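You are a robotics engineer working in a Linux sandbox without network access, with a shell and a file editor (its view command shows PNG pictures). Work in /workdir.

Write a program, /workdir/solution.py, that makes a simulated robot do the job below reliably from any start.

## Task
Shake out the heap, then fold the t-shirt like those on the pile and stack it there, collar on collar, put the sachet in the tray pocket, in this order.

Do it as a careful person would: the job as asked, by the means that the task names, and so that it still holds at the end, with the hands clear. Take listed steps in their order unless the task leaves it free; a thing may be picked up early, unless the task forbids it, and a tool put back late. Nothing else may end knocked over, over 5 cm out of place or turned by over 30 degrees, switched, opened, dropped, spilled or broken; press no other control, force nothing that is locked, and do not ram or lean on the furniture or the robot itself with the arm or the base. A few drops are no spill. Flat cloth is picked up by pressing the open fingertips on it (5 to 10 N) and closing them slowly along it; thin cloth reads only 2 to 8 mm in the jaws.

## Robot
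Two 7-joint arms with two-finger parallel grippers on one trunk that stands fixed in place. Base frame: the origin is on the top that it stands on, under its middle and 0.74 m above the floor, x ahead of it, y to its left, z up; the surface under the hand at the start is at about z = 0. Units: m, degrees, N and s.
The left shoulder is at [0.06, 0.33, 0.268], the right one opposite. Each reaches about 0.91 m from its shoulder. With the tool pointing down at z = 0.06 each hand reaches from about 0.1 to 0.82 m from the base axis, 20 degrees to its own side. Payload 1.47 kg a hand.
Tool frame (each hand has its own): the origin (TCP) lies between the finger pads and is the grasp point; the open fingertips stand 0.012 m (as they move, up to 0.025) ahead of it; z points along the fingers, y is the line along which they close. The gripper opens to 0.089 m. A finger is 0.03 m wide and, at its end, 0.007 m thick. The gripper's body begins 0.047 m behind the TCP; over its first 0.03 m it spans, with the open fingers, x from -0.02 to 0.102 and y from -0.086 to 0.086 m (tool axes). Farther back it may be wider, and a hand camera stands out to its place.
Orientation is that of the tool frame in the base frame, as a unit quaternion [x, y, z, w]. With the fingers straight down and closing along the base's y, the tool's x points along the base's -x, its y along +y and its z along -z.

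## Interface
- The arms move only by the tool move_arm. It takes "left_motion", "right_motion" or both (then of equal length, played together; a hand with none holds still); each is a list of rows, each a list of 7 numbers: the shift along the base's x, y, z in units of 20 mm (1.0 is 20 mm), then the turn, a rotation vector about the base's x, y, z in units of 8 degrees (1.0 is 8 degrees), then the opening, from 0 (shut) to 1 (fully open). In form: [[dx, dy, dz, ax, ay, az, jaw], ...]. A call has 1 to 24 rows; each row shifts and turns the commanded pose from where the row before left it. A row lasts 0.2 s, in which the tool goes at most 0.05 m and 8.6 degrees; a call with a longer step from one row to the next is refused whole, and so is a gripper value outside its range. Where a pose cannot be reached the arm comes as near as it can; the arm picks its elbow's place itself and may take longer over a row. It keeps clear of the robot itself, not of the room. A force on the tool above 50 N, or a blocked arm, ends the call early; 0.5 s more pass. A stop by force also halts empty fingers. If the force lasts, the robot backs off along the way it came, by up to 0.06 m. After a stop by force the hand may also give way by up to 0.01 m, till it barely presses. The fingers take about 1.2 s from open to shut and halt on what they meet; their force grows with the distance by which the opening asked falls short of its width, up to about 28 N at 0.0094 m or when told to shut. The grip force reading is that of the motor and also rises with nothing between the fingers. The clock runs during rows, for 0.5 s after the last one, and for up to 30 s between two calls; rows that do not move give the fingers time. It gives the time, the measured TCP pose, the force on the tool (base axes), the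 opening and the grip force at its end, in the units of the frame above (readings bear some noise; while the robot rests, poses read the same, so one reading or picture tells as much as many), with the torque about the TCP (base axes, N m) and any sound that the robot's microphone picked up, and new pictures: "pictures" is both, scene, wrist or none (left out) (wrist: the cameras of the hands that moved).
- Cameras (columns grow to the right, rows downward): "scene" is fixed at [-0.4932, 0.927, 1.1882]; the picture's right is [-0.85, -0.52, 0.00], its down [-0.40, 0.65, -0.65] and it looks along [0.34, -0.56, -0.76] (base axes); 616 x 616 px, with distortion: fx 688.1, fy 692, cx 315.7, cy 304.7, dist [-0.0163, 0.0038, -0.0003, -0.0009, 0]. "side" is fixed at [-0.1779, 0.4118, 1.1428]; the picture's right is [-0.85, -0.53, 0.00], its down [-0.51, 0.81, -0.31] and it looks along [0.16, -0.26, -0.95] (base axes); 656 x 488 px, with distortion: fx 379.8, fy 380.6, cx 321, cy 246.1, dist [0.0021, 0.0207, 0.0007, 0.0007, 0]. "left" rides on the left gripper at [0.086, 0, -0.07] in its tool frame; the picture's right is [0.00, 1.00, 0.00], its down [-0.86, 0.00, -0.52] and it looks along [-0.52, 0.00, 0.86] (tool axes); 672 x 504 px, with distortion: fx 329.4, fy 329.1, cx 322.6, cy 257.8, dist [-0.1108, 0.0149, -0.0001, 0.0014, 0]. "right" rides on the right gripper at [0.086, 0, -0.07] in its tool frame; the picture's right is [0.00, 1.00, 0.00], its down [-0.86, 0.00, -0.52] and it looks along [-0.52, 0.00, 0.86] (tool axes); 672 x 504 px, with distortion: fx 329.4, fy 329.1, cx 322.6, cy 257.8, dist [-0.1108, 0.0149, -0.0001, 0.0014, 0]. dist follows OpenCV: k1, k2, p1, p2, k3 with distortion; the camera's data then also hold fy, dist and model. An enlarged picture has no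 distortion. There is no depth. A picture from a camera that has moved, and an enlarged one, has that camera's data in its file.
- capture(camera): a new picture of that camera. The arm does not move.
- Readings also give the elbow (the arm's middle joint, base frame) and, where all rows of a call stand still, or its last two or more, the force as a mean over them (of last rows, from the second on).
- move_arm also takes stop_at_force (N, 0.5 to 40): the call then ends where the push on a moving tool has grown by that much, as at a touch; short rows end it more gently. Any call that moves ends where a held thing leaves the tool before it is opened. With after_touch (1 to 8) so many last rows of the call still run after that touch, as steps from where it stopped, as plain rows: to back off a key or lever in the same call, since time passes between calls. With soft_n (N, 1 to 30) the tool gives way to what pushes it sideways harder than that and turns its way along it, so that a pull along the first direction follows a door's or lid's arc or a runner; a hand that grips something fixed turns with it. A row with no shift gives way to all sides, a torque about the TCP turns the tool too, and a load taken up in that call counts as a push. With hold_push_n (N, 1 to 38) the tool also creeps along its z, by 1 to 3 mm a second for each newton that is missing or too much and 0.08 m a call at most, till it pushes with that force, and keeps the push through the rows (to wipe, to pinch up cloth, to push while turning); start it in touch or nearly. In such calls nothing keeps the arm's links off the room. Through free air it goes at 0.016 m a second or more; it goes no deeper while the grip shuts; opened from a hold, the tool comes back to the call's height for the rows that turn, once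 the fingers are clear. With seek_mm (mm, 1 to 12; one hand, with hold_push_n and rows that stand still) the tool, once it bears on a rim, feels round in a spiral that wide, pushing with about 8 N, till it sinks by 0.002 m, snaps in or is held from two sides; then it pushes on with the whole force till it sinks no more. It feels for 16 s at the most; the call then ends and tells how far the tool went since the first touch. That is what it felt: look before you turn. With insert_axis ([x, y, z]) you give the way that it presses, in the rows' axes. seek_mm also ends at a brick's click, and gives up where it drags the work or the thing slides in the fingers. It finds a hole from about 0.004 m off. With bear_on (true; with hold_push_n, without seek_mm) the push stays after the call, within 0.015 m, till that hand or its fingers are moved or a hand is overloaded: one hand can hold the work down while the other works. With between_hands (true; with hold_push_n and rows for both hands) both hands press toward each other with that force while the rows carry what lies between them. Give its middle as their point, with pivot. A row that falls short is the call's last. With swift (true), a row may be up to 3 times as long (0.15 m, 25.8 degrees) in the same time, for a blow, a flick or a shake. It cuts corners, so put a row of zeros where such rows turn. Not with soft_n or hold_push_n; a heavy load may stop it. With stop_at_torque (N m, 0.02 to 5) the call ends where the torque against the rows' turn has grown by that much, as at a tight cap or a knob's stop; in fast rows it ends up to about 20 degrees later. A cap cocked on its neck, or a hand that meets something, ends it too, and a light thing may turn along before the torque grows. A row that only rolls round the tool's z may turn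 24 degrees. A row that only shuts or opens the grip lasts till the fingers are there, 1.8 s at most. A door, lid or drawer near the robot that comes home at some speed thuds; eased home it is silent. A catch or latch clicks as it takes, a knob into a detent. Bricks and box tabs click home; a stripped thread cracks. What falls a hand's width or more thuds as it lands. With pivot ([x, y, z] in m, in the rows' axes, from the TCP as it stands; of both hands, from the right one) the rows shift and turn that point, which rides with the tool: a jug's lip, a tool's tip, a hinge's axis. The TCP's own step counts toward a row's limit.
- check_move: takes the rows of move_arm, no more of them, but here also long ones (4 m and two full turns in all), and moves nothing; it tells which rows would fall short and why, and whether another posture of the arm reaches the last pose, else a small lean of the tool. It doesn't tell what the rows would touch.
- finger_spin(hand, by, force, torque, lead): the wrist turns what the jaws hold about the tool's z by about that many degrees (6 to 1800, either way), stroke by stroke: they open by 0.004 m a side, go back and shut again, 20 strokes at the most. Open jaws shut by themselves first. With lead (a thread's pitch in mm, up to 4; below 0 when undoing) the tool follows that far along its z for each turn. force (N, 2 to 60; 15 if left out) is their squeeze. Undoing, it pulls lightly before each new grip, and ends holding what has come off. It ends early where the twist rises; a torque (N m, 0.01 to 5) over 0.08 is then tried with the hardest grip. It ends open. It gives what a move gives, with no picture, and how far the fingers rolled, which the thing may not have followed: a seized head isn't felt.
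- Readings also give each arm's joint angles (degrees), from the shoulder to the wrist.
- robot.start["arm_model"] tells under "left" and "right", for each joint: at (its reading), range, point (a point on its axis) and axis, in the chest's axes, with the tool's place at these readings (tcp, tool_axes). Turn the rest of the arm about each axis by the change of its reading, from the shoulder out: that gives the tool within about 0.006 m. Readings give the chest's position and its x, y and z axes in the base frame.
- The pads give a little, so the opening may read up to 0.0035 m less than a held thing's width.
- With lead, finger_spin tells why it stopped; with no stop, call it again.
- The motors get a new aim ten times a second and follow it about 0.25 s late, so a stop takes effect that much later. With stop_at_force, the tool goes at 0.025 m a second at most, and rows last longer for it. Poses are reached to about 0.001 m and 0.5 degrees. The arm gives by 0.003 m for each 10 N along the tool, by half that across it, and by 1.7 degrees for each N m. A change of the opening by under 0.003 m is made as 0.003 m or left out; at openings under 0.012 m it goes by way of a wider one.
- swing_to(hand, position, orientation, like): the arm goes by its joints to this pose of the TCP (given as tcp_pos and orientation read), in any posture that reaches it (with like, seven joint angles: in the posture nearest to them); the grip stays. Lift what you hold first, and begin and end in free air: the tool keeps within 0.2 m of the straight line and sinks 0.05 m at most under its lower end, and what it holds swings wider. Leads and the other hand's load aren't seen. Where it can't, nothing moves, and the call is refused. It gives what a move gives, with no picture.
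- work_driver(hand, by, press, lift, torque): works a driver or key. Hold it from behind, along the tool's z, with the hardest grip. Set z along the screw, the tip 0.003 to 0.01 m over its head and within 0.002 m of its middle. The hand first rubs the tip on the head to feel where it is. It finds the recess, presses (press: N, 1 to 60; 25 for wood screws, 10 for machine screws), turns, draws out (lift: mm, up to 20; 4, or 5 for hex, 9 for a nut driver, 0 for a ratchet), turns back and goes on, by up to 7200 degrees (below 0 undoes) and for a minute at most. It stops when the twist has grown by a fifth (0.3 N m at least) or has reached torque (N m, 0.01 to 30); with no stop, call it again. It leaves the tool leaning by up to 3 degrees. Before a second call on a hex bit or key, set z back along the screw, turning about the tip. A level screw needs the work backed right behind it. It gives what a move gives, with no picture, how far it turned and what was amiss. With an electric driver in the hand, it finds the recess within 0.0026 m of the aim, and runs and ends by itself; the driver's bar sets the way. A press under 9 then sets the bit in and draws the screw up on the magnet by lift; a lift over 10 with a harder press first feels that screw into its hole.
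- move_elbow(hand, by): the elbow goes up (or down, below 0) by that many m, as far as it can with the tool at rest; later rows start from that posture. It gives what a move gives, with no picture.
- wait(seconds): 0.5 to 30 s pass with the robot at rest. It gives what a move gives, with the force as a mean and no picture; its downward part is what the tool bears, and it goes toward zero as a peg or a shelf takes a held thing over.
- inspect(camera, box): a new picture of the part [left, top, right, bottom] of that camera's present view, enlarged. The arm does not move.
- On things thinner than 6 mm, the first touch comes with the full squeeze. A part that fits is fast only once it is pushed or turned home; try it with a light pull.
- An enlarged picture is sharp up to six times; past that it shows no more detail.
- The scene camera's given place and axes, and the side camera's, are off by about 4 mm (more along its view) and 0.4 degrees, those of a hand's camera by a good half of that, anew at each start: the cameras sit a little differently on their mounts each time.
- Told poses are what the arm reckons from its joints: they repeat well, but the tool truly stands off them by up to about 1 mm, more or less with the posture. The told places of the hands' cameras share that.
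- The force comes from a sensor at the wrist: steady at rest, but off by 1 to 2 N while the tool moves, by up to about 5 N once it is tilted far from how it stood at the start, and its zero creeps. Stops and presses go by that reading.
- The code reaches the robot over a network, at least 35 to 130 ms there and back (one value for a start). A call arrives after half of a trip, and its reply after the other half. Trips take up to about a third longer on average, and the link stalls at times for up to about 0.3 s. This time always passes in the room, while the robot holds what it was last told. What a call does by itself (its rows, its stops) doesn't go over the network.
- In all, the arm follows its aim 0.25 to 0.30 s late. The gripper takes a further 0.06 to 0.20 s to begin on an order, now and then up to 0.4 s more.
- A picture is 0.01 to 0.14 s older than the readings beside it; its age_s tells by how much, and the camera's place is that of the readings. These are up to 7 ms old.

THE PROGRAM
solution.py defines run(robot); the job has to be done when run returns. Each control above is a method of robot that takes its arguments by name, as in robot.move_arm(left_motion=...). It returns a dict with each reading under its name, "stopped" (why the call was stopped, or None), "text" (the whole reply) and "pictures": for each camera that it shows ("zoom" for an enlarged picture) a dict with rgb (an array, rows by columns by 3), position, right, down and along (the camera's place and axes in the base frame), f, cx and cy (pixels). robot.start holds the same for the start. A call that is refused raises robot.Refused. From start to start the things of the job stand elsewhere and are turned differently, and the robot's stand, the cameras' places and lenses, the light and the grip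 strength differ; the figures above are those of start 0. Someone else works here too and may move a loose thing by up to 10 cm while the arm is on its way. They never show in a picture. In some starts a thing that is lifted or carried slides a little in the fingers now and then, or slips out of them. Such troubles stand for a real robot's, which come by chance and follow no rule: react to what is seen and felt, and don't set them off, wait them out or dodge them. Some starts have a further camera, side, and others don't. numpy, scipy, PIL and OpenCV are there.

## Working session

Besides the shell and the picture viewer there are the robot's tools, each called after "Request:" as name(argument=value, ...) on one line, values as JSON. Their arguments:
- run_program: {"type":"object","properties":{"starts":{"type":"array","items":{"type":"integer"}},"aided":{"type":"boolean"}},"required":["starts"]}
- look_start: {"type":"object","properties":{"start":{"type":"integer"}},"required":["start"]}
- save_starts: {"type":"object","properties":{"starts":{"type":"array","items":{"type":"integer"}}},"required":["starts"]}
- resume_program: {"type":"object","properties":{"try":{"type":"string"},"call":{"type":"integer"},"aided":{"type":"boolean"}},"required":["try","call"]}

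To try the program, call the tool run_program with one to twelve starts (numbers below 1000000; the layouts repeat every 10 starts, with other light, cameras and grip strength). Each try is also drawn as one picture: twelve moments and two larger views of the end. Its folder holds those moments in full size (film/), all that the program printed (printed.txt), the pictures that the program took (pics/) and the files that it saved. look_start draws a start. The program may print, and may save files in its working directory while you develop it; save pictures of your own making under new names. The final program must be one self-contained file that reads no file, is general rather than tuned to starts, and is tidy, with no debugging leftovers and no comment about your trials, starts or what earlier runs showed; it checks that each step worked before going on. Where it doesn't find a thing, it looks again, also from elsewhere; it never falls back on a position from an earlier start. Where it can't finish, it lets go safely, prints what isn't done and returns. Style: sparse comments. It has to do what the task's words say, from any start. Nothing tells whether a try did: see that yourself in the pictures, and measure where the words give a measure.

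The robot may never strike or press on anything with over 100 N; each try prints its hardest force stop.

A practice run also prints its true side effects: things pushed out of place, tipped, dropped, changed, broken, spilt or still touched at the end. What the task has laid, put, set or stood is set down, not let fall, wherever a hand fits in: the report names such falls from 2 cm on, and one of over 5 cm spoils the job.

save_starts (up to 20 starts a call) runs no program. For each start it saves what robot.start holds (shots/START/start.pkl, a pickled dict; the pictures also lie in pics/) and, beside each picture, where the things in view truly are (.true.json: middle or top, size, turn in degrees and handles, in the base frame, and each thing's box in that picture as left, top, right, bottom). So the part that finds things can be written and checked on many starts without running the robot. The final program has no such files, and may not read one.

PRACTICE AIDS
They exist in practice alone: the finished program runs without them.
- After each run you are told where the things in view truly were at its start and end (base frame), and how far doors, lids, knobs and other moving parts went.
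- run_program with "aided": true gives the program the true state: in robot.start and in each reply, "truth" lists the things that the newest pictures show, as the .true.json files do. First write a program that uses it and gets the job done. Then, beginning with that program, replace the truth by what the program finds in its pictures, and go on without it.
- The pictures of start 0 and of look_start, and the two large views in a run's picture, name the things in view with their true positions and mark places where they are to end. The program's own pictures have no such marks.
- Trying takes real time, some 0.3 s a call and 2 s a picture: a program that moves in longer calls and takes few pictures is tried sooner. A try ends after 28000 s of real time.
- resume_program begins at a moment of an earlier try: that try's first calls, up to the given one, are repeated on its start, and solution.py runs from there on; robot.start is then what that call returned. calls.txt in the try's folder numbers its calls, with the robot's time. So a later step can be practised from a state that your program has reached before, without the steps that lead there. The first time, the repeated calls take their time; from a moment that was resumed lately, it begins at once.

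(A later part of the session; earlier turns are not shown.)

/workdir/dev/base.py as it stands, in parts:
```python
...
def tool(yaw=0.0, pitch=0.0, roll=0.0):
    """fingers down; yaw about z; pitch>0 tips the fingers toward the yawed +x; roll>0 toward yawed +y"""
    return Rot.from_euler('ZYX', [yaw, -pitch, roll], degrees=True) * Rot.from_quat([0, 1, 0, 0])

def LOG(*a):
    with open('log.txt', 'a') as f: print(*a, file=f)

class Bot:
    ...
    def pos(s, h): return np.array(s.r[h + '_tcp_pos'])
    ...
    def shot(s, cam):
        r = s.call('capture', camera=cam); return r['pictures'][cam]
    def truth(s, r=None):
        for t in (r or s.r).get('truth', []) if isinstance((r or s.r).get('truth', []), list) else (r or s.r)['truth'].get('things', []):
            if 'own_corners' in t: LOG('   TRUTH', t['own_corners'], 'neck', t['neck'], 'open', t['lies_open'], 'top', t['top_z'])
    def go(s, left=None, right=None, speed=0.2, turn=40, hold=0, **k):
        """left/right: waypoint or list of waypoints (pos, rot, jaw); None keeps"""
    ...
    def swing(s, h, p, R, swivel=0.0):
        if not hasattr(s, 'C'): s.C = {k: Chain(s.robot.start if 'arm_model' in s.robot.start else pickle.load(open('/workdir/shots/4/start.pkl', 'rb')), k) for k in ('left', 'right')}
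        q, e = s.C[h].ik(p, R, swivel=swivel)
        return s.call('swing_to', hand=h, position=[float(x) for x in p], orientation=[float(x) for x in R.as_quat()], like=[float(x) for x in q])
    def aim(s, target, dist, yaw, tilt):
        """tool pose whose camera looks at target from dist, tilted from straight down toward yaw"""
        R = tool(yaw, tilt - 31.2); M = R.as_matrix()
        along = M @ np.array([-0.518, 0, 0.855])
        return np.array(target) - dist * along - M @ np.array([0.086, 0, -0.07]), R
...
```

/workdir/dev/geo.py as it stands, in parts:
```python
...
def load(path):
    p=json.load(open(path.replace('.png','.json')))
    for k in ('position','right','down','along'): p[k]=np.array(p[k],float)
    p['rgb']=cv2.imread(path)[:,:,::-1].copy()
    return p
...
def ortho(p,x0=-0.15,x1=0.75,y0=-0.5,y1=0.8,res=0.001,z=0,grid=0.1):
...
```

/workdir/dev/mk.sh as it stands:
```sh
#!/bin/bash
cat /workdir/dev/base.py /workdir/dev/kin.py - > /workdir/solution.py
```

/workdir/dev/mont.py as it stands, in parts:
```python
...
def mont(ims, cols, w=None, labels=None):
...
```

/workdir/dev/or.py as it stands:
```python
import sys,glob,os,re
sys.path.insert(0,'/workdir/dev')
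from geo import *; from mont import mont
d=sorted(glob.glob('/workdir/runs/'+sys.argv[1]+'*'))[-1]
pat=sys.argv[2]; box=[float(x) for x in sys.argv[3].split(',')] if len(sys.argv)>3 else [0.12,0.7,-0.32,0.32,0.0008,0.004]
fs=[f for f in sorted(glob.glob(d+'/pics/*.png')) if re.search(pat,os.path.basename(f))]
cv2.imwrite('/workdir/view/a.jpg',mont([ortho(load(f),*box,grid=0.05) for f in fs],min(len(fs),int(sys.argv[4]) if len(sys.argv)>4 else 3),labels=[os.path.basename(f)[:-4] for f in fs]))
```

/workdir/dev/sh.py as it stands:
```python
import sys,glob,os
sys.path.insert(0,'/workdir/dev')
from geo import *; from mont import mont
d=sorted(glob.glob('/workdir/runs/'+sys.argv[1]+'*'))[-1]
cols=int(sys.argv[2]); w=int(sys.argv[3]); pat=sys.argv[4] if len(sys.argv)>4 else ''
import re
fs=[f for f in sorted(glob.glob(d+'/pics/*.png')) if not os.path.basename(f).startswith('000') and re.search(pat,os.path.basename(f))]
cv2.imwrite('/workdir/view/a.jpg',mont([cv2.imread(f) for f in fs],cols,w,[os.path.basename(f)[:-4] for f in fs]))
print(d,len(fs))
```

View /workdir/view/a.jpg

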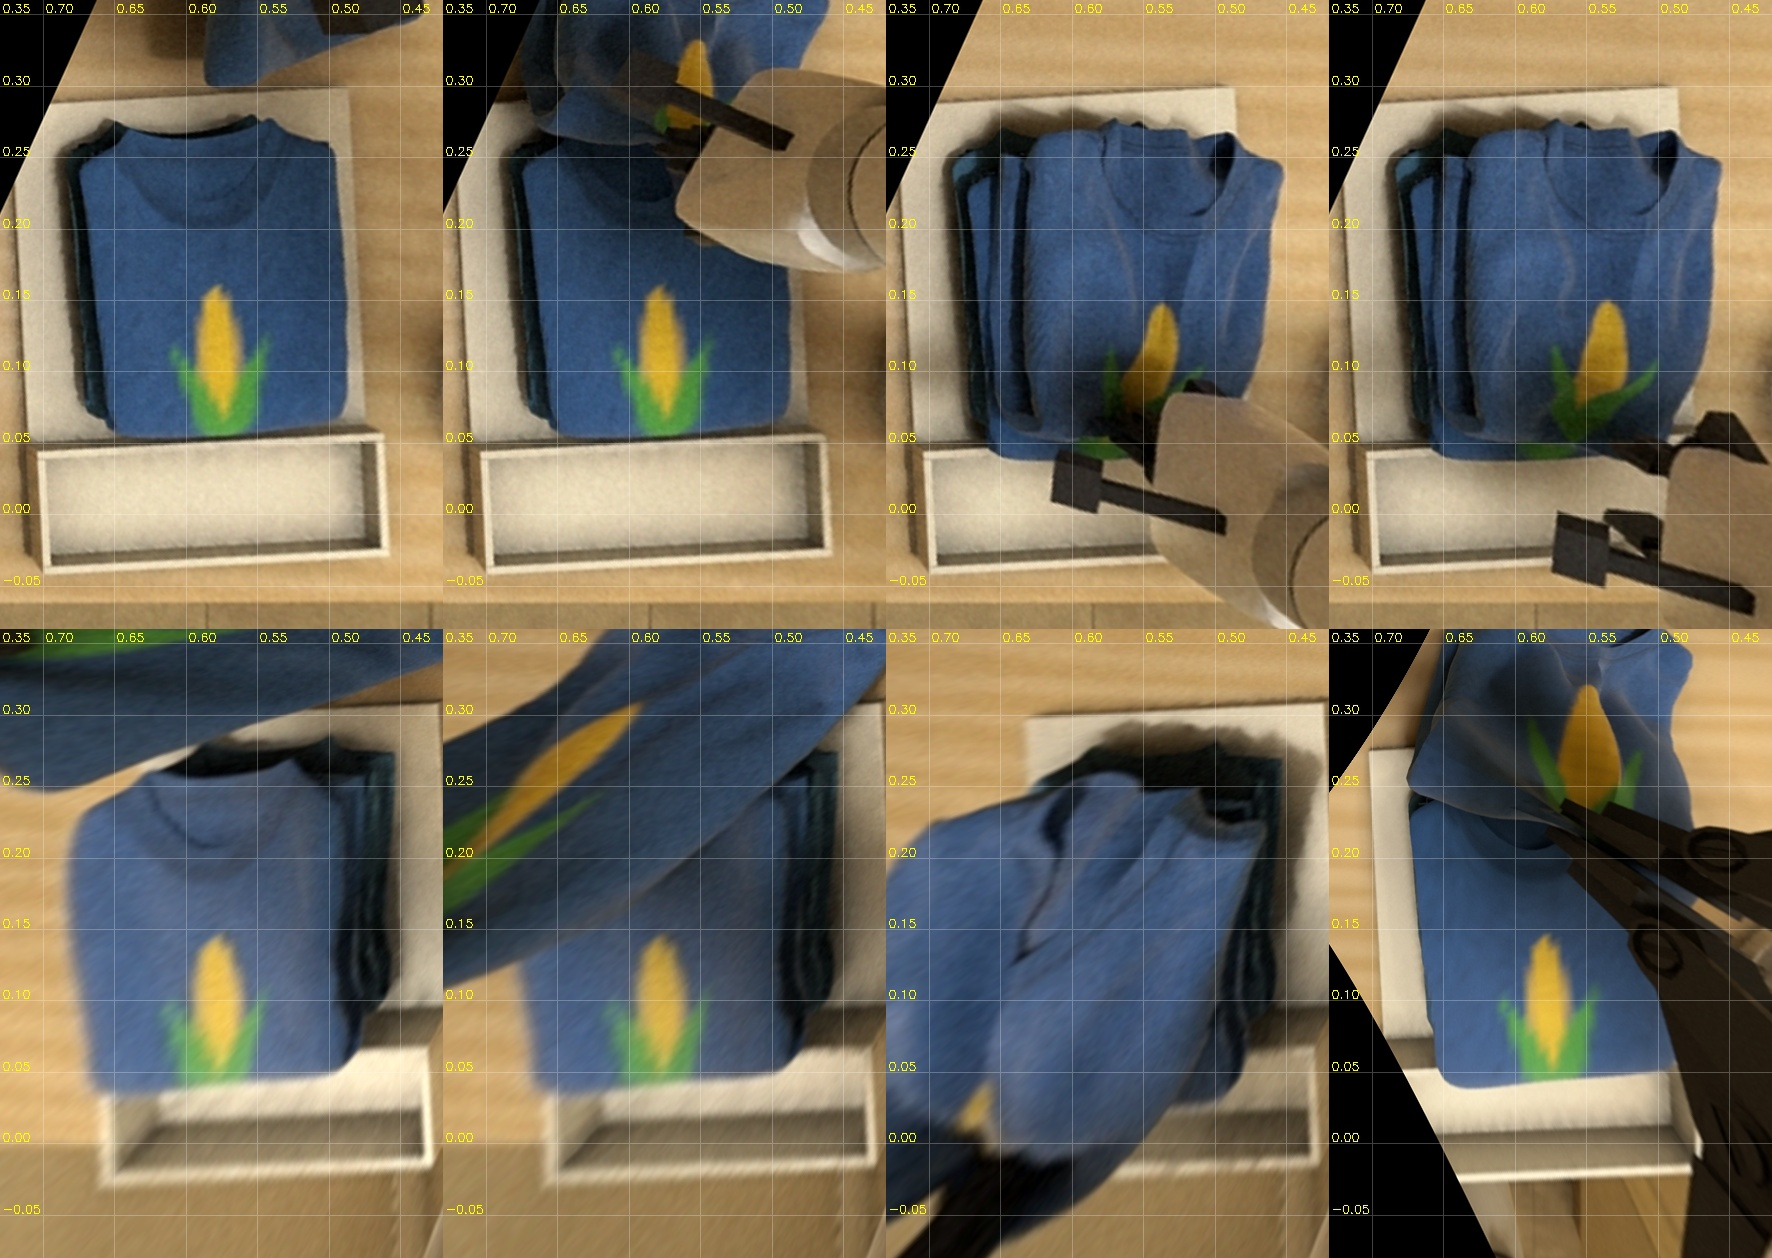

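```bash
cd /workdir; dev/mk.sh <<'EOF'

def run(robot):
    b = Bot(robot); b.jaw['left'] = 0
    p0 = b.pos('left')
    b.go(left=[(p0 + [0.0, 0, 0.06], tool(270)), (p0 + [0.02, 0, 0.16],), (p0 + [0.03, 0, 0.30],)], speed=0.15, pictures='both'); b.truth()
    p, R = b.aim([0.48, 0, 0.2], 0.35, 80, 80); b.swing('right', p, R); b.shot('right')
    c = np.array([0.152, 0.577]); a = np.radians(3); u = np.array([np.cos(a), np.sin(a)])
    P = lambda s, z: [*(c + s * u), z]
    b.go(left=[([0.45, 0.35, 0.33], tool(272)), (P(0.2, 0.33), tool(273)), (P(0.13, 0.32),)], speed=0.2, pictures='both'); b.truth()
    p, R = b.aim([0.25, 0.58, 0.12], 0.4, 110, 75); b.swing('right', p, R); b.shot('right')
    b.go(left=[(P(0.09, 0.28),), (P(0.03, 0.24),)], speed=0.12, pictures='both'); b.truth(); b.shot('right')
    b.go(left=[(P(-0.04, 0.185),), (P(-0.085, 0.125),), (P(-0.10, 0.088),)], speed=0.12, pictures='both'); b.truth(); b.shot('right')
    b.go(left=(None, None, 0.4))
    p = b.pos('left')
    b.go(left=(p + [-0.005, 0, 0.06],), pictures='both')
    p, R = b.aim([0.14, 0.57, 0.05], 0.3, 180, 10); b.jaw['left'] = 1
    b.swing('right', [0.33, -0.25, 0.25], tool(90))
    b.go(left=(p, R), pictures='wrist')
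    p, R = b.aim([0.15, 0.57, 0.05], 0.3, 180, 65); b.go(left=(p, R), pictures='wrist'); b.truth()
EOF
```

```text
(no output)
```

Request:
resume_program(try="012_start4", call=54, aided=true)

```text
start 4: the program ran to its end; ended at 168 s after 15 calls; force stops 0; side effects: none; picture: runs/013_start4/film.png
truly, at the start (base frame, m): blue t-shirt middle [0.336, -0.162, 0.028], its own corners (two of the hem, then the upper outer ends) [[0.272, -0.146, 0.002], [0.304, -0.233, 0.002], [0.335, -0.259, 0.001], [0.289, -0.081, 0.001]], the middle of its top edge [0.436, -0.179, 0.002], 20% lying open; sachet middle [0.11, -0.163, 0.011], turned -64.0 degrees; tray pocket top [-0.014, 0.571, 0.008], turned 93.0 degrees; crank wheel middle [0.434, 0.2, 0.775], turned -90.0 degrees; lid board middle [0.519, 0.135, 0.746], turned -90.0 degrees
truly, at the end (base frame, m): blue t-shirt middle [0.151, 0.582, 0.065], its own corners (two of the hem, then the upper outer ends) [[0.221, 0.609, 0.051], [0.185, 0.591, 0.051], [0.205, 0.568, 0.06], [0.233, 0.681, 0.043]], the middle of its top edge [0.26, 0.541, 0.068], 29% lying open; sachet middle [0.11, -0.163, 0.011], turned -64.0 degrees; tray pocket top [-0.014, 0.571, 0.008], turned 93.0 degrees; folded t-shirt middle [0.152, 0.577, 0.039], turned -86.0 degrees; folded t-shirt middle [0.162, 0.581, 0.018], turned -88.0 degrees; linen tray middle [0.111, 0.577, 0.013], turned -87.0 degrees
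```

```bash
cd /workdir; cat runs/013_start4/log.txt | grep -v '^\[' | cut -c1-220; python3 dev/sh.py 013 4 480 'left|right'
```

```text
#1 move_arm t=144.6 real=22.8 stop=None
     l [0.4936, -0.0047, 0.3246] w=0.0041 g=27.1 F=[0.0, 0.2, -1.4] q=[27.9, 14.4, 11.5, 83.3, -2.7, 82.7, 129.5]
   TRUTH [[0.439, 0.031, 0.077], [0.44, 0.006, 0.101], [0.497, -0.01, 0.135], [0.493, 0.091, 0.091]] neck [0.527, -0.026, 0.087] open 0.15 top 0.319
#2 swing_to t=146.4 real=10.3 stop=None
     r [0.4398, -0.2319, 0.2795] w=0.0887 g=0.0 F=[0.0, 0.2, 1.1] q=[-10.4, -19.7, -0.3, 138.5, 52.1, 72.2, 67.0]
#3 capture t=None real=1.6 stop=None
#4 move_arm t=150.6 real=26.8 stop=None
     l [0.2819, 0.5839, 0.3194] w=0.0041 g=27.8 F=[-0.1, 0.0, -0.9] q=[-8.6, -33.8, -30.1, 127.9, -16.6, 82.0, 61.1]
   TRUTH [[0.203, 0.608, 0.079], [0.197, 0.59, 0.105], [0.257, 0.577, 0.129], [0.227, 0.653, 0.086]] neck [0.282, 0.561, 0.078] open 0.13 top 0.313
#5 swing_to t=152.7 real=12.5 stop=None
     r [0.3448, 0.3209, 0.2325] w=0.0887 g=0.0 F=[0.0, 0.2, 0.7] q=[58.0, 30.7, 1.3, 86.8, 49.8, 43.7, 97.6]
#6 capture t=None real=2.6 stop=None
#7 move_arm t=154.9 real=18.1 stop=None
     l [0.182, 0.5783, 0.2402] w=0.0041 g=27.6 F=[-0.1, 0.3, -0.5] q=[-19.2, -50.7, -34.5, 148.1, -26.8, 78.0, 56.3]
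   TRUTH [[0.233, 0.609, 0.051], [0.185, 0.592, 0.051], [0.225, 0.571, 0.056], [0.244, 0.675, 0.042]] neck [0.297, 0.545, 0.05] open 0.19 top 0.234
#8 capture t=None real=2.7 stop=None
#9 move_arm t=157.7 real=28.0 stop=None
     l [0.0522, 0.5719, 0.0885] w=0.0041 g=28.4 F=[0.4, 0.4, 1.6] q=[-39.6, -58.5, -61.7, 168.1, -56.2, 64.1, 42.1]
   TRUTH [[0.221, 0.609, 0.051], [0.185, 0.59, 0.053], [0.202, 0.569, 0.061], [0.233, 0.681, 0.044]] neck [0.259, 0.542, 0.072] open 0.28 top 0.097
#10 capture t=None real=2.4 stop=None
#11 move_arm t=159.9 real=19.5 stop=None
     l [0.0522, 0.5718, 0.0874] w=0.0347 g=0.1 F=[-0.7, 0.1, 0.4] q=[-39.5, -58.2, -62.0, 168.1, -56.5, 63.8, 42.1]
#12 move_arm t=160.9 real=8.2 stop=None
     l [0.0473, 0.572, 0.1472] w=0.0354 g=0.0 F=[-0.1, 0.4, -0.5] q=[-40.4, -65.2, -50.3, 163.2, -46.2, 76.1, 39.5]
#13 swing_to t=163.2 real=2.9 stop=None
     r [0.3305, -0.2505, 0.25] w=0.0887 g=0.0 F=[0.0, 0.0, -0.5] q=[16.3, -39.1, -0.1, 147.0, 0.2, 71.9, 106.0]
#14 move_arm t=166.1 real=3.9 stop=None
     l [0.1375, 0.5698, 0.249] w=0.0884 g=0.1 F=[0.1, 0.1, -0.5] q=[-12.8, -89.6, -48.0, 152.1, -39.8, 90.1, -32.8]
#15 move_arm t=168.4 real=3.5 stop=None
     l [0.3112, 0.5704, 0.167] w=0.0884 g=0.1 F=[0.3, 0.4, -0.1] q=[41.1, 14.7, -76.9, 124.0, -6.1, 79.9, -36.1]
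   TRUTH [[0.221, 0.609, 0.051], [0.185, 0.591, 0.051], [0.205, 0.568, 0.06], [0.233, 0.681, 0.043]] neck [0.26, 0.541, 0.068] open 0.29 top 0.098
/workdir/runs/013_start4 12
```

View /workdir/view/a.jpg

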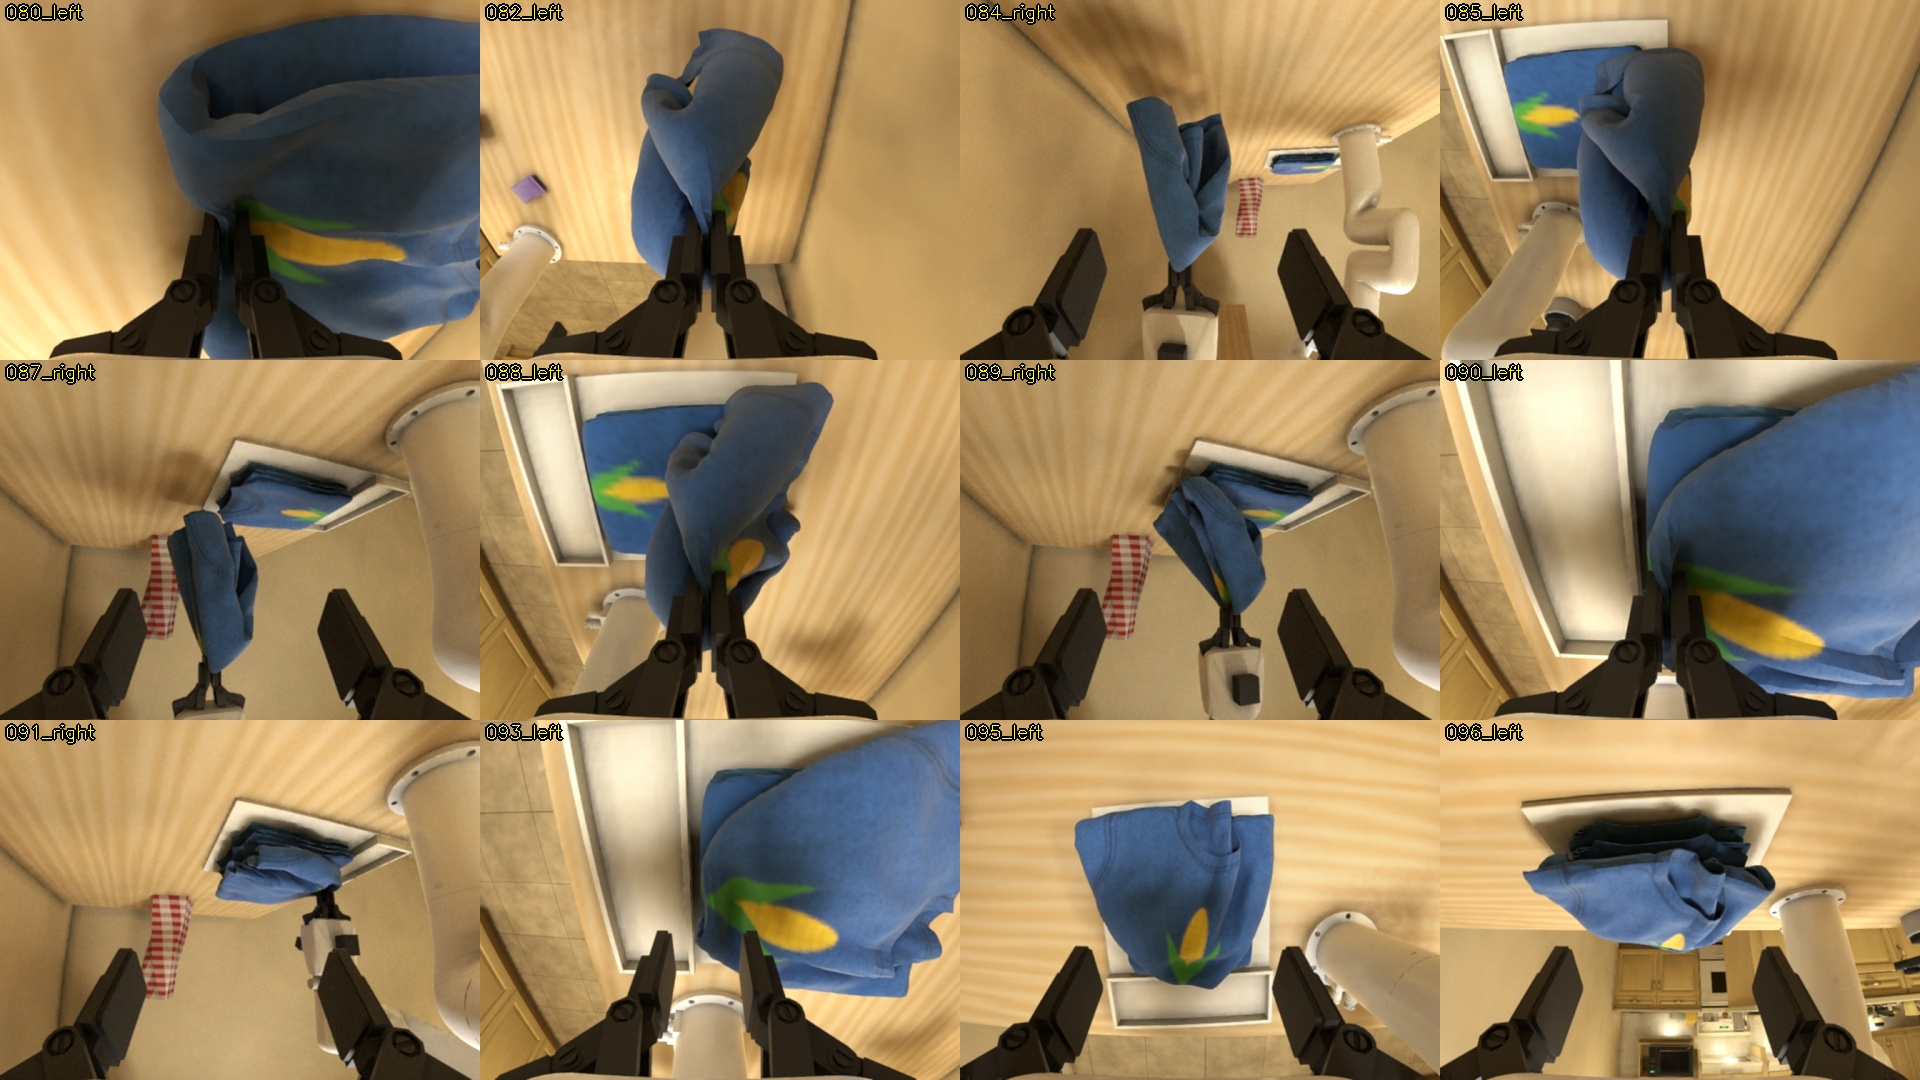

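```bash
cd /workdir; python3 - <<'EOF'
import numpy as np
from scipy.interpolate import CubicSpline
p0=np.array([0.4646,-0.0066])
K = np.array([p0[:2], [0.40, 0.02], [0.36, 0.10], [0.37, 0.20], [0.42, 0.32], [0.46, 0.43], [0.455, 0.53], [0.39, 0.60], [0.30, 0.605], [0.18, 0.583], [0.055, 0.571]])
s = np.r_[0, np.cumsum(np.linalg.norm(np.diff(K, axis=0), axis=1))]
P = CubicSpline(s, K)(np.linspace(0, s[-1], 321))
for L in (0.11,0.13,0.15,0.17,0.2):
    tail=p0+[L,0]; out=[]
    for i,p in enumerate(P):
        d=(p-tail)/np.linalg.norm(p-tail); tail=p-L*d
        if i in (120,220,260,320): out.append(round(np.degrees(np.arctan2(d[1],d[0]))%360,1))
    print(L,out)
print('obs hem 83.5 108.4 155.3 175.7; neck 84 107.4 153 172')
EOF
python3 - <<'EOF'
import json,glob
for k in range(10):
    f=glob.glob(f'/workdir/shots/{k}/pics/*.true.json')
    T={}
    for g in f:
        for t in json.load(open(g))['things']: T[t['name']]=t
    print(k,T['sachet']['centre'],T['sachet']['yaw'],T['blue t-shirt']['centre'])
EOF
python3 - <<'EOF'
import sys; sys.path.insert(0,'/workdir/dev')
from geo import *; from mont import mont
ims=[ortho(load(f'/workdir/runs/013_start4/pics/{n}.png'),-0.15,0.8,0.3,1.4,0.0015,0.0,grid=0.1) for n in ('087_right',)]
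cv2.imwrite('/workdir/view/a.jpg',mont(ims,1))
EOF
```

```text
0.11 [np.float64(79.7), np.float64(118.9), np.float64(163.0), np.float64(181.5)]
0.13 [np.float64(84.8), np.float64(115.0), np.float64(156.6), np.float64(179.0)]
0.15 [np.float64(90.0), np.float64(112.3), np.float64(151.1), np.float64(176.0)]
0.17 [np.float64(95.1), np.float64(110.7), np.float64(146.5), np.float64(172.9)]
0.2 [np.float64(102.3), np.float64(109.6), np.float64(141.3), np.float64(168.3)]
obs hem 83.5 108.4 155.3 175.7; neck 84 107.4 153 172
0 [0.075, -0.155, 0.011] -110.0 [0.323, -0.261, 0.028]
1 [0.081, -0.141, 0.011] -115.0 [0.325, -0.181, 0.028]
2 [0.063, -0.142, 0.011] -123.0 [0.322, -0.241, 0.028]
3 [0.097, -0.112, 0.011] -103.0 [0.326, -0.269, 0.028]
4 [0.11, -0.163, 0.011] -64.0 [0.336, -0.162, 0.028]
5 [0.072, -0.156, 0.011] -75.0 [0.339, -0.179, 0.028]
6 [0.092, -0.159, 0.011] -86.0 [0.345, -0.198, 0.028]
7 [0.076, -0.141, 0.011] -95.0 [0.342, -0.175, 0.028]
8 [0.163, -0.142, 0.011] -110.0 [0.353, -0.16, 0.028]
9 [0.069, -0.125, 0.011] -103.0 [0.36, -0.195, 0.028]
```

View /workdir/view/a.jpg

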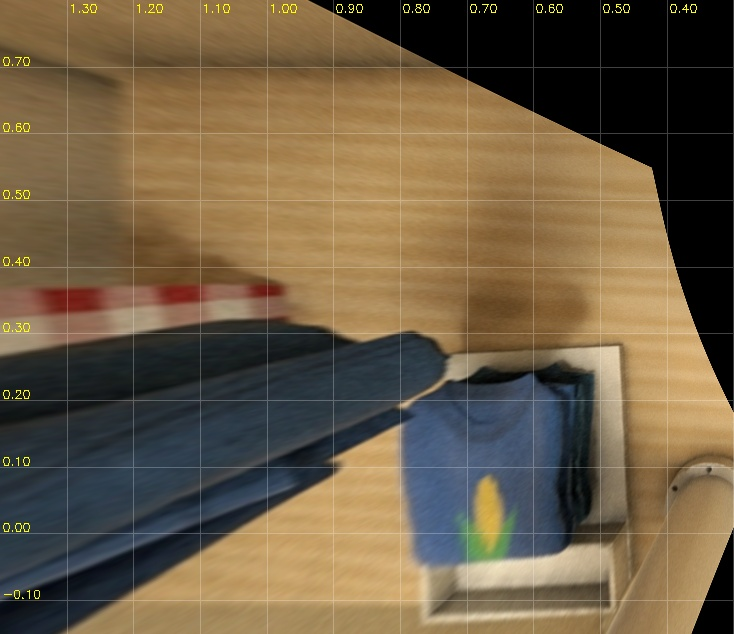

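```bash
cd /workdir; cat > dev/tow.py <<'EOF'
def axle_path(a0, h0, goal, hg, xrun, r=0.05):
    """poses (point, heading) of the axle: straight, right turn, run, left turn"""
    U = lambda h: np.array([np.cos(np.radians(h)), np.sin(np.radians(h))])
    out = []
    a1 = a0 + U(h0) * max(0, (a0[0] - xrun - r))
    c1 = a1 + r * U(h0 - 90); c2 = goal + r * U(hg + 90)
    d = c2 - c1; hm = np.degrees(np.arctan2(d[1], d[0]) - np.arcsin(2 * r / np.linalg.norm(d)))
    out.append((a1, h0))
    for h in np.linspace(h0, hm, 13)[1:]: out.append((c1 + r * U(h + 90), h))
    for h in np.linspace(hm, hg, 13): out.append((c2 + r * U(h - 90), h))
    return [(a + 0.14 * U(h), h) for a, h in out]
EOF
cat dev/tow.py - <<'EOF' | dev/mk.sh

def run(robot):
    b = Bot(robot); b.jaw['left'] = 0
    p0 = b.pos('left')
    c = np.array([0.152, 0.577]); a = np.radians(3); u = np.array([np.cos(a), np.sin(a)])
    P = lambda s, z: [*(c + s * u), z]
    W = [([*p, 0.045], tool(h + 90)) for p, h in axle_path(p0[:2] + [0.14, 0], 180, c + 0.33 * u, 183, 0.49)]
    b.go(left=W, speed=0.2, turn=42, pictures='both'); b.truth()
    p, R = b.aim([0.3, 0.58, 0.03], 0.42, 100, 35); b.swing('right', p, R); b.shot('right')
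    b.go(left=[(P(0.15, 0.115),), (P(0.10, 0.125),)], speed=0.12, pictures='scene'); b.truth(); b.shot('right')
    for s in (0.06, 0.02, -0.02, -0.06):
        b.go(left=(P(s, 0.125),), speed=0.12, pictures='scene'); b.truth()
    b.shot('right')
    b.go(left=(P(-0.095, 0.105),), speed=0.12, pictures='scene'); b.truth()
    b.go(left=(P(-0.10, 0.092),), speed=0.12, pictures='both'); b.truth()
    b.go(left=(None, None, 0.3))
    p = b.pos('left')
    b.go(left=(p + [0, 0, 0.06],))
    p, R = b.aim([0.14, 0.57, 0.05], 0.3, 180, 10); b.jaw['left'] = 1
    b.swing('right', [0.33, -0.25, 0.25], tool(90))
    b.go(left=(p, R), pictures='wrist')
    p, R = b.aim([0.15, 0.57, 0.05], 0.3, 180, 65); b.go(left=(p, R), pictures='wrist'); b.truth()
    LOG(b.r['truth'])
EOF
```

```text
(no output)
```

Request:
resume_program(try="012_start4", call=54, aided=true)

```text
start 4: the program crashed; ended at 151 s after 3 calls; force stops 0; side effects: cookout tee is still touched; picture: runs/014_start4/film.png
truly, at the start (base frame, m): blue t-shirt middle [0.336, -0.162, 0.028], its own corners (two of the hem, then the upper outer ends) [[0.272, -0.146, 0.002], [0.304, -0.233, 0.002], [0.335, -0.259, 0.001], [0.289, -0.081, 0.001]], the middle of its top edge [0.436, -0.179, 0.002], 20% lying open; sachet middle [0.11, -0.163, 0.011], turned -64.0 degrees; tray pocket top [-0.014, 0.571, 0.008], turned 93.0 degrees; crank wheel middle [0.434, 0.2, 0.775], turned -90.0 degrees; lid board middle [0.519, 0.135, 0.746], turned -90.0 degrees
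truly, at the end (base frame, m): blue t-shirt middle [0.421, 0.579, 0.014], its own corners (two of the hem, then the upper outer ends) [[0.506, 0.613, 0.015], [0.491, 0.537, 0.008], [0.449, 0.599, 0.018], [0.395, 0.627, 0.018]], the middle of its top edge [0.547, 0.558, 0.002], 29% lying open; sachet middle [0.11, -0.163, 0.011], turned -64.0 degrees; tray pocket top [-0.014, 0.571, 0.008], turned 93.0 degrees; folded t-shirt middle [0.162, 0.581, 0.018], turned -88.0 degrees; folded t-shirt middle [0.152, 0.577, 0.039], turned -86.0 degrees; linen tray middle [0.111, 0.577, 0.013], turned -87.0 degrees
Traceback (most recent call last):
  File "solution.py", line 147, in run
    p, R = b.aim([0.3, 0.58, 0.03], 0.42, 100, 35); b.swing('right', p, R); b.shot('right')
                                                    ~~~~~~~^^^^^^^^^^^^^^^
  File "solution.py", line 72, in swing
    return s.call('swing_to', hand=h, position=[float(x) for x in p], orientation=[float(x) for x in R.as_quat()], like=[float(x) for x in q])
           ~~~~~~^^^^^^^^^^^^^^^^^^^^^^^^^^^^^^^^^^^^^^^^^^^^^^^^^^^^^^^^^^^^^^^^^^^^^^^^^^^^^^^^^^^^^^^^^^^^^^^^^^^^^^^^^^^^^^^^^^^^^^^^^^^^^
  File "solution.py", line 19, in call
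    t = time.time(); r = getattr(s.robot, name)(**k); s.n += 1
                         ~~~~~~~~~~~~~~~~~~~~~~^^^^^
Refused: it found no way there; nothing moved
```

```bash
cd /workdir; cat runs/014_start4/log.txt | cut -c1-900; python3 dev/sh.py 014 4 480 'left|right'; cp view/a.jpg view/b.jpg; python3 dev/or.py 014 scene -0.06,0.36,0.42,0.73,0.0008,0.045 5
```

```text
#1 move_arm t=147.2 real=42.2 stop=None
     l [0.536, 0.567, 0.0411] w=0.0041 g=27.1 F=[-0.3, -0.1, -0.3] q=[-32.5, 27.1, 6.3, 113.9, -4.7, 39.2, -27.9]
#2 move_arm t=150.8 real=37.1 stop=None
     l [0.341, 0.5876, 0.0411] w=0.0041 g=28.1 F=[0.2, 0.8, -0.2] q=[-26.8, 5.3, -15.4, 147.1, 3.1, 28.1, 48.4]
   TRUTH [[0.506, 0.613, 0.015], [0.491, 0.537, 0.008], [0.449, 0.599, 0.018], [0.395, 0.627, 0.018]] neck [0.547, 0.558, 0.002] open 0.29 top 0.044
/workdir/runs/014_start4 2
```

View /workdir/view/a.jpg

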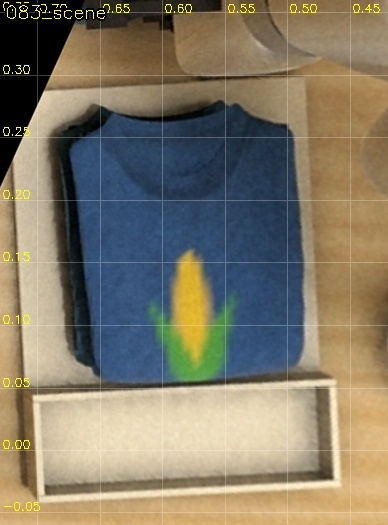

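View /workdir/view/b.jpg

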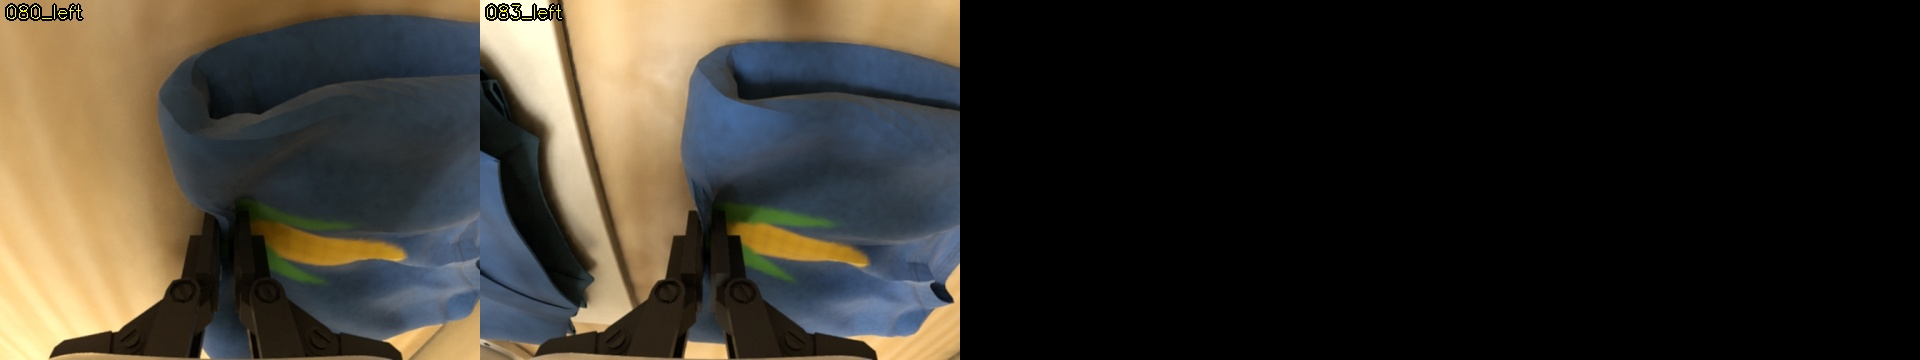

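```bash
cd /workdir; cat dev/tow.py - <<'EOF' | dev/mk.sh

def run(robot):
    b = Bot(robot); b.jaw['left'] = 0
    p0 = b.pos('left')
    c = np.array([0.152, 0.577]); a = np.radians(3); u = np.array([np.cos(a), np.sin(a)])
    P = lambda s, z: [*(c + s * u), z]
    b.go(left=[([0.35, 0.63, 0.05], tool(255)), ([0.36, 0.67, 0.05], tool(240)), ([0.34, 0.66, 0.05], tool(250)), ([0.325, 0.61, 0.06], tool(270)), ([0.32, 0.575, 0.08], tool(280))], speed=0.15, turn=42); b.truth()
    b.swing('right', [0.40, 0.27, 0.30], tool(100, 20)); b.shot('right')
    b.go(left=[(P(0.15, 0.115), tool(273)), (P(0.10, 0.125),)], speed=0.12, pictures='scene'); b.truth(); b.shot('right')
    for s in (0.06, 0.02, -0.02, -0.06):
        b.go(left=(P(s, 0.125),), speed=0.12, pictures='scene'); b.truth()
    b.shot('right')
    b.go(left=(P(-0.095, 0.105),), speed=0.12, pictures='scene'); b.truth()
    b.go(left=(P(-0.10, 0.092),), speed=0.12, pictures='both'); b.truth()
    b.go(left=(None, None, 0.3))
    p = b.pos('left')
    b.go(left=(p + [0, 0, 0.06],))
    p, R = b.aim([0.14, 0.57, 0.05], 0.3, 180, 10); b.jaw['left'] = 1
    b.swing('right', [0.33, -0.25, 0.25], tool(90))
    b.go(left=(p, R), pictures='wrist')
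    p, R = b.aim([0.15, 0.57, 0.05], 0.3, 180, 65); b.go(left=(p, R), pictures='wrist'); b.truth()
    LOG(b.r['truth'])
EOF
```

```text
(no output)
```

Request:
resume_program(try="014_start4", call=56, aided=true)

```text
start 4: the program ran to its end; ended at 174 s after 17 calls; force stops 0; side effects: none; picture: runs/015_start4/film.png
truly, at the start (base frame, m): blue t-shirt middle [0.336, -0.162, 0.028], its own corners (two of the hem, then the upper outer ends) [[0.272, -0.146, 0.002], [0.304, -0.233, 0.002], [0.335, -0.259, 0.001], [0.289, -0.081, 0.001]], the middle of its top edge [0.436, -0.179, 0.002], 20% lying open; sachet middle [0.11, -0.163, 0.011], turned -64.0 degrees; tray pocket top [-0.014, 0.571, 0.008], turned 93.0 degrees; crank wheel middle [0.434, 0.2, 0.775], turned -90.0 degrees; lid board middle [0.519, 0.135, 0.746], turned -90.0 degrees
truly, at the end (base frame, m): blue t-shirt middle [0.138, 0.57, 0.063], its own corners (two of the hem, then the upper outer ends) [[0.221, 0.612, 0.062], [0.209, 0.538, 0.056], [0.165, 0.591, 0.065], [0.109, 0.616, 0.067]], the middle of its top edge [0.264, 0.557, 0.051], 29% lying open; sachet middle [0.11, -0.163, 0.011], turned -64.0 degrees; tray pocket top [-0.014, 0.571, 0.008], turned 93.0 degrees; folded t-shirt middle [0.15, 0.577, 0.039], turned -87.0 degrees; folded t-shirt middle [0.162, 0.581, 0.018], turned -88.0 degrees; linen tray middle [0.111, 0.577, 0.013], turned -87.0 degrees
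```

```bash
cd /workdir; cat runs/015_start4/log.txt | cut -c1-900; python3 dev/sh.py 015 4 480 'left|right'; cp view/a.jpg view/b.jpg; python3 dev/or.py 015 scene -0.06,0.36,0.42,0.73,0.0008,0.045 4
```

```text
#1 move_arm t=153.9 real=47.1 stop=None
     l [0.3206, 0.575, 0.0794] w=0.0041 g=27.1 F=[0.3, 0.6, -0.5] q=[-27.5, -5.9, -16.0, 151.2, -3.0, 34.3, 58.9]
   TRUTH [[0.468, 0.626, 0.014], [0.465, 0.548, 0.008], [0.416, 0.603, 0.017], [0.358, 0.622, 0.022]] neck [0.518, 0.576, 0.002] open 0.27 top 0.074
#2 swing_to t=156.4 real=34.2 stop=None
     r [0.4002, 0.2703, 0.3003] w=0.0887 g=0.1 F=[0.2, 0.2, 0.5] q=[56.3, 32.9, -0.1, 65.1, 14.7, 67.9, 132.4]
#3 capture t=None real=2.0 stop=None
#4 move_arm t=158.1 real=23.1 stop=None
     l [0.2518, 0.582, 0.1254] w=0.0041 g=27.7 F=[-0.1, 0.3, -0.5] q=[-33.4, -22.3, -20.1, 156.0, -10.3, 45.4, 48.6]
   TRUTH [[0.378, 0.618, 0.014], [0.369, 0.54, 0.008], [0.329, 0.601, 0.022], [0.282, 0.623, 0.048]] neck [0.428, 0.563, 0.002] open 0.25 top 0.119
#5 capture t=None real=1.8 stop=None
#6 move_arm t=159.1 real=16.5 stop=None
     l [0.2124, 0.5795, 0.1247] w=0.0041 g=27.5 F=[0.5, 0.4, -0.6] q=[-37.7, -28.4, -22.2, 160.2, -14.1, 47.2, 45.5]
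   TRUTH [[0.35, 0.615, 0.014], [0.338, 0.538, 0.008], [0.303, 0.599, 0.033], [0.265, 0.623, 0.066]] neck [0.397, 0.561, 0.002] open 0.25 top 0.119
#7 move_arm t=160.1 real=15.1 stop=None
     l [0.172, 0.5776, 0.1247] w=0.0041 g=28.3 F=[0.5, 0.2, -0.8] q=[-42.8, -34.4, -24.8, 163.6, -18.0, 49.7, 41.5]
   TRUTH [[0.317, 0.612, 0.013], [0.301, 0.543, 0.01], [0.276, 0.596, 0.057], [0.226, 0.62, 0.078]] neck [0.355, 0.563, 0.002] open 0.25 top 0.119
#8 move_arm t=161.0 real=18.1 stop=None
     l [0.132, 0.5762, 0.1248] w=0.0041 g=27.5 F=[0.6, 0.2, -0.8] q=[-48.5, -39.6, -27.8, 165.8, -21.9, 52.5, 36.5]
   TRUTH [[0.284, 0.613, 0.03], [0.277, 0.542, 0.042], [0.24, 0.596, 0.069], [0.184, 0.62, 0.074]] neck [0.305, 0.562, 0.002] open 0.25 top 0.119
#9 move_arm t=162.0 real=16.0 stop=None
     l [0.0918, 0.5743, 0.1255] w=0.0041 g=27.7 F=[0.2, 0.4, -0.5] q=[-54.4, -44.1, -31.3, 167.2, -25.9, 55.3, 30.8]
   TRUTH [[0.252, 0.615, 0.061], [0.239, 0.539, 0.056], [0.197, 0.594, 0.066], [0.141, 0.618, 0.072]] neck [0.28, 0.558, 0.026] open 0.26 top 0.12
#10 capture t=None real=2.5 stop=None
#11 move_arm t=163.0 real=12.9 stop=None
     l [0.0572, 0.5719, 0.1046] w=0.0041 g=27.6 F=[0.2, 0.1, -0.4] q=[-59.8, -43.1, -36.5, 169.5, -31.1, 51.9, 25.6]
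   TRUTH [[0.223, 0.613, 0.062], [0.211, 0.538, 0.056], [0.168, 0.592, 0.065], [0.111, 0.616, 0.067]] neck [0.267, 0.557, 0.049] open 0.28 top 0.099
#12 move_arm t=163.8 real=10.4 stop=None
     l [0.0525, 0.572, 0.0925] w=0.0041 g=28.1 F=[0.6, 0.2, 0.0] q=[-60.4, -40.7, -38.4, 170.3, -32.6, 48.6, 24.9]
   TRUTH [[0.221, 0.612, 0.062], [0.208, 0.538, 0.056], [0.164, 0.591, 0.065], [0.109, 0.616, 0.067]] neck [0.264, 0.557, 0.051] open 0.29 top 0.09
#13 move_arm t=165.0 real=10.0 stop=None
     l [0.0525, 0.5719, 0.0924] w=0.0269 g=0.1 F=[0.0, 0.3, -0.2] q=[-60.4, -40.7, -38.3, 170.4, -32.6, 48.6, 24.9]
#14 move_arm t=165.9 real=6.1 stop=None
     l [0.052, 0.5719, 0.152] w=0.0269 g=0.0 F=[0.1, 0.2, -0.3] q=[-60.2, -50.5, -32.1, 164.9, -27.2, 63.5, 24.2]
#15 swing_to t=169.1 real=2.8 stop=None
     r [0.3307, -0.2491, 0.2499] w=0.0887 g=0.1 F=[0.1, 0.5, -0.1] q=[16.5, -38.9, 0.1, 146.9, 0.0, 72.0, 106.8]
#16 move_arm t=172.1 real=4.3 stop=None
     l [0.1366, 0.57, 0.25] w=0.0887 g=0.0 F=[-0.3, 0.2, -0.7] q=[-28.7, -73.7, -44.2, 153.7, -26.3, 78.6, -48.2]
#17 move_arm t=174.2 real=3.5 stop=None
     l [0.3122, 0.5696, 0.1658] w=0.0887 g=0.0 F=[0.2, 0.2, -0.2] q=[-2.3, 4.6, -30.3, 123.7, -15.6, 81.7, -26.7]
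   TRUTH [[0.221, 0.612, 0.062], [0.209, 0.538, 0.056], [0.165, 0.591, 0.065], [0.109, 0.616, 0.067]] neck [0.264, 0.557, 0.051] open 0.29 top 0.091
[{'name': 'blue t-shirt', 'centre': [0.138, 0.57, 0.063], 'corners': [[0.045, 0.652, 0.067], [0.04, 0.485, 0.059], [0.245, 0.469, 0.058], [0.245, 0.653, 0.062]], 'top_z': 0.091, 'own_corners': [[0.221, 0.612, 0.062], [0.209, 0.538, 0.056], [0.165, 0.591, 0.065], [0.109, 0.616, 0.067]], 'lies_open': 0.29, 'neck': [0.264, 0.557, 0.051]}, {'name': 'sachet', 'centre': [0.11, -0.163, 0.011], 'size': [0.048, 0.07, 0.022], 'yaw': -64.0, 'tilt': 0, 'foot_top_z': [0.0, 0.022]}, {'name': 'tray pocket', 'top': [-0.014, 0.571, 0.008], 'size': [0.234, 0.074], 'yaw': 93.0}, {'name': 'folded t-shirt', 'centre': [0.15, 0.577, 0.039], 'size': [0.189, 0.229, 0.021], 'yaw': -87.0, 'tilt': 0, 'foot_top_z': [0.029, 0.05]}, {'name': 'folded t-shirt', 'centre': [0.162, 0.581, 0.018], 'size': [0.189, 0.229, 0.021], 'yaw': -88.0, 'tilt': 0, 'foot_top_z': [0.006, 0.03]}, {'name': 'linen tray', 'centre': [0.111, 0
/workdir/runs/015_start4 7
```

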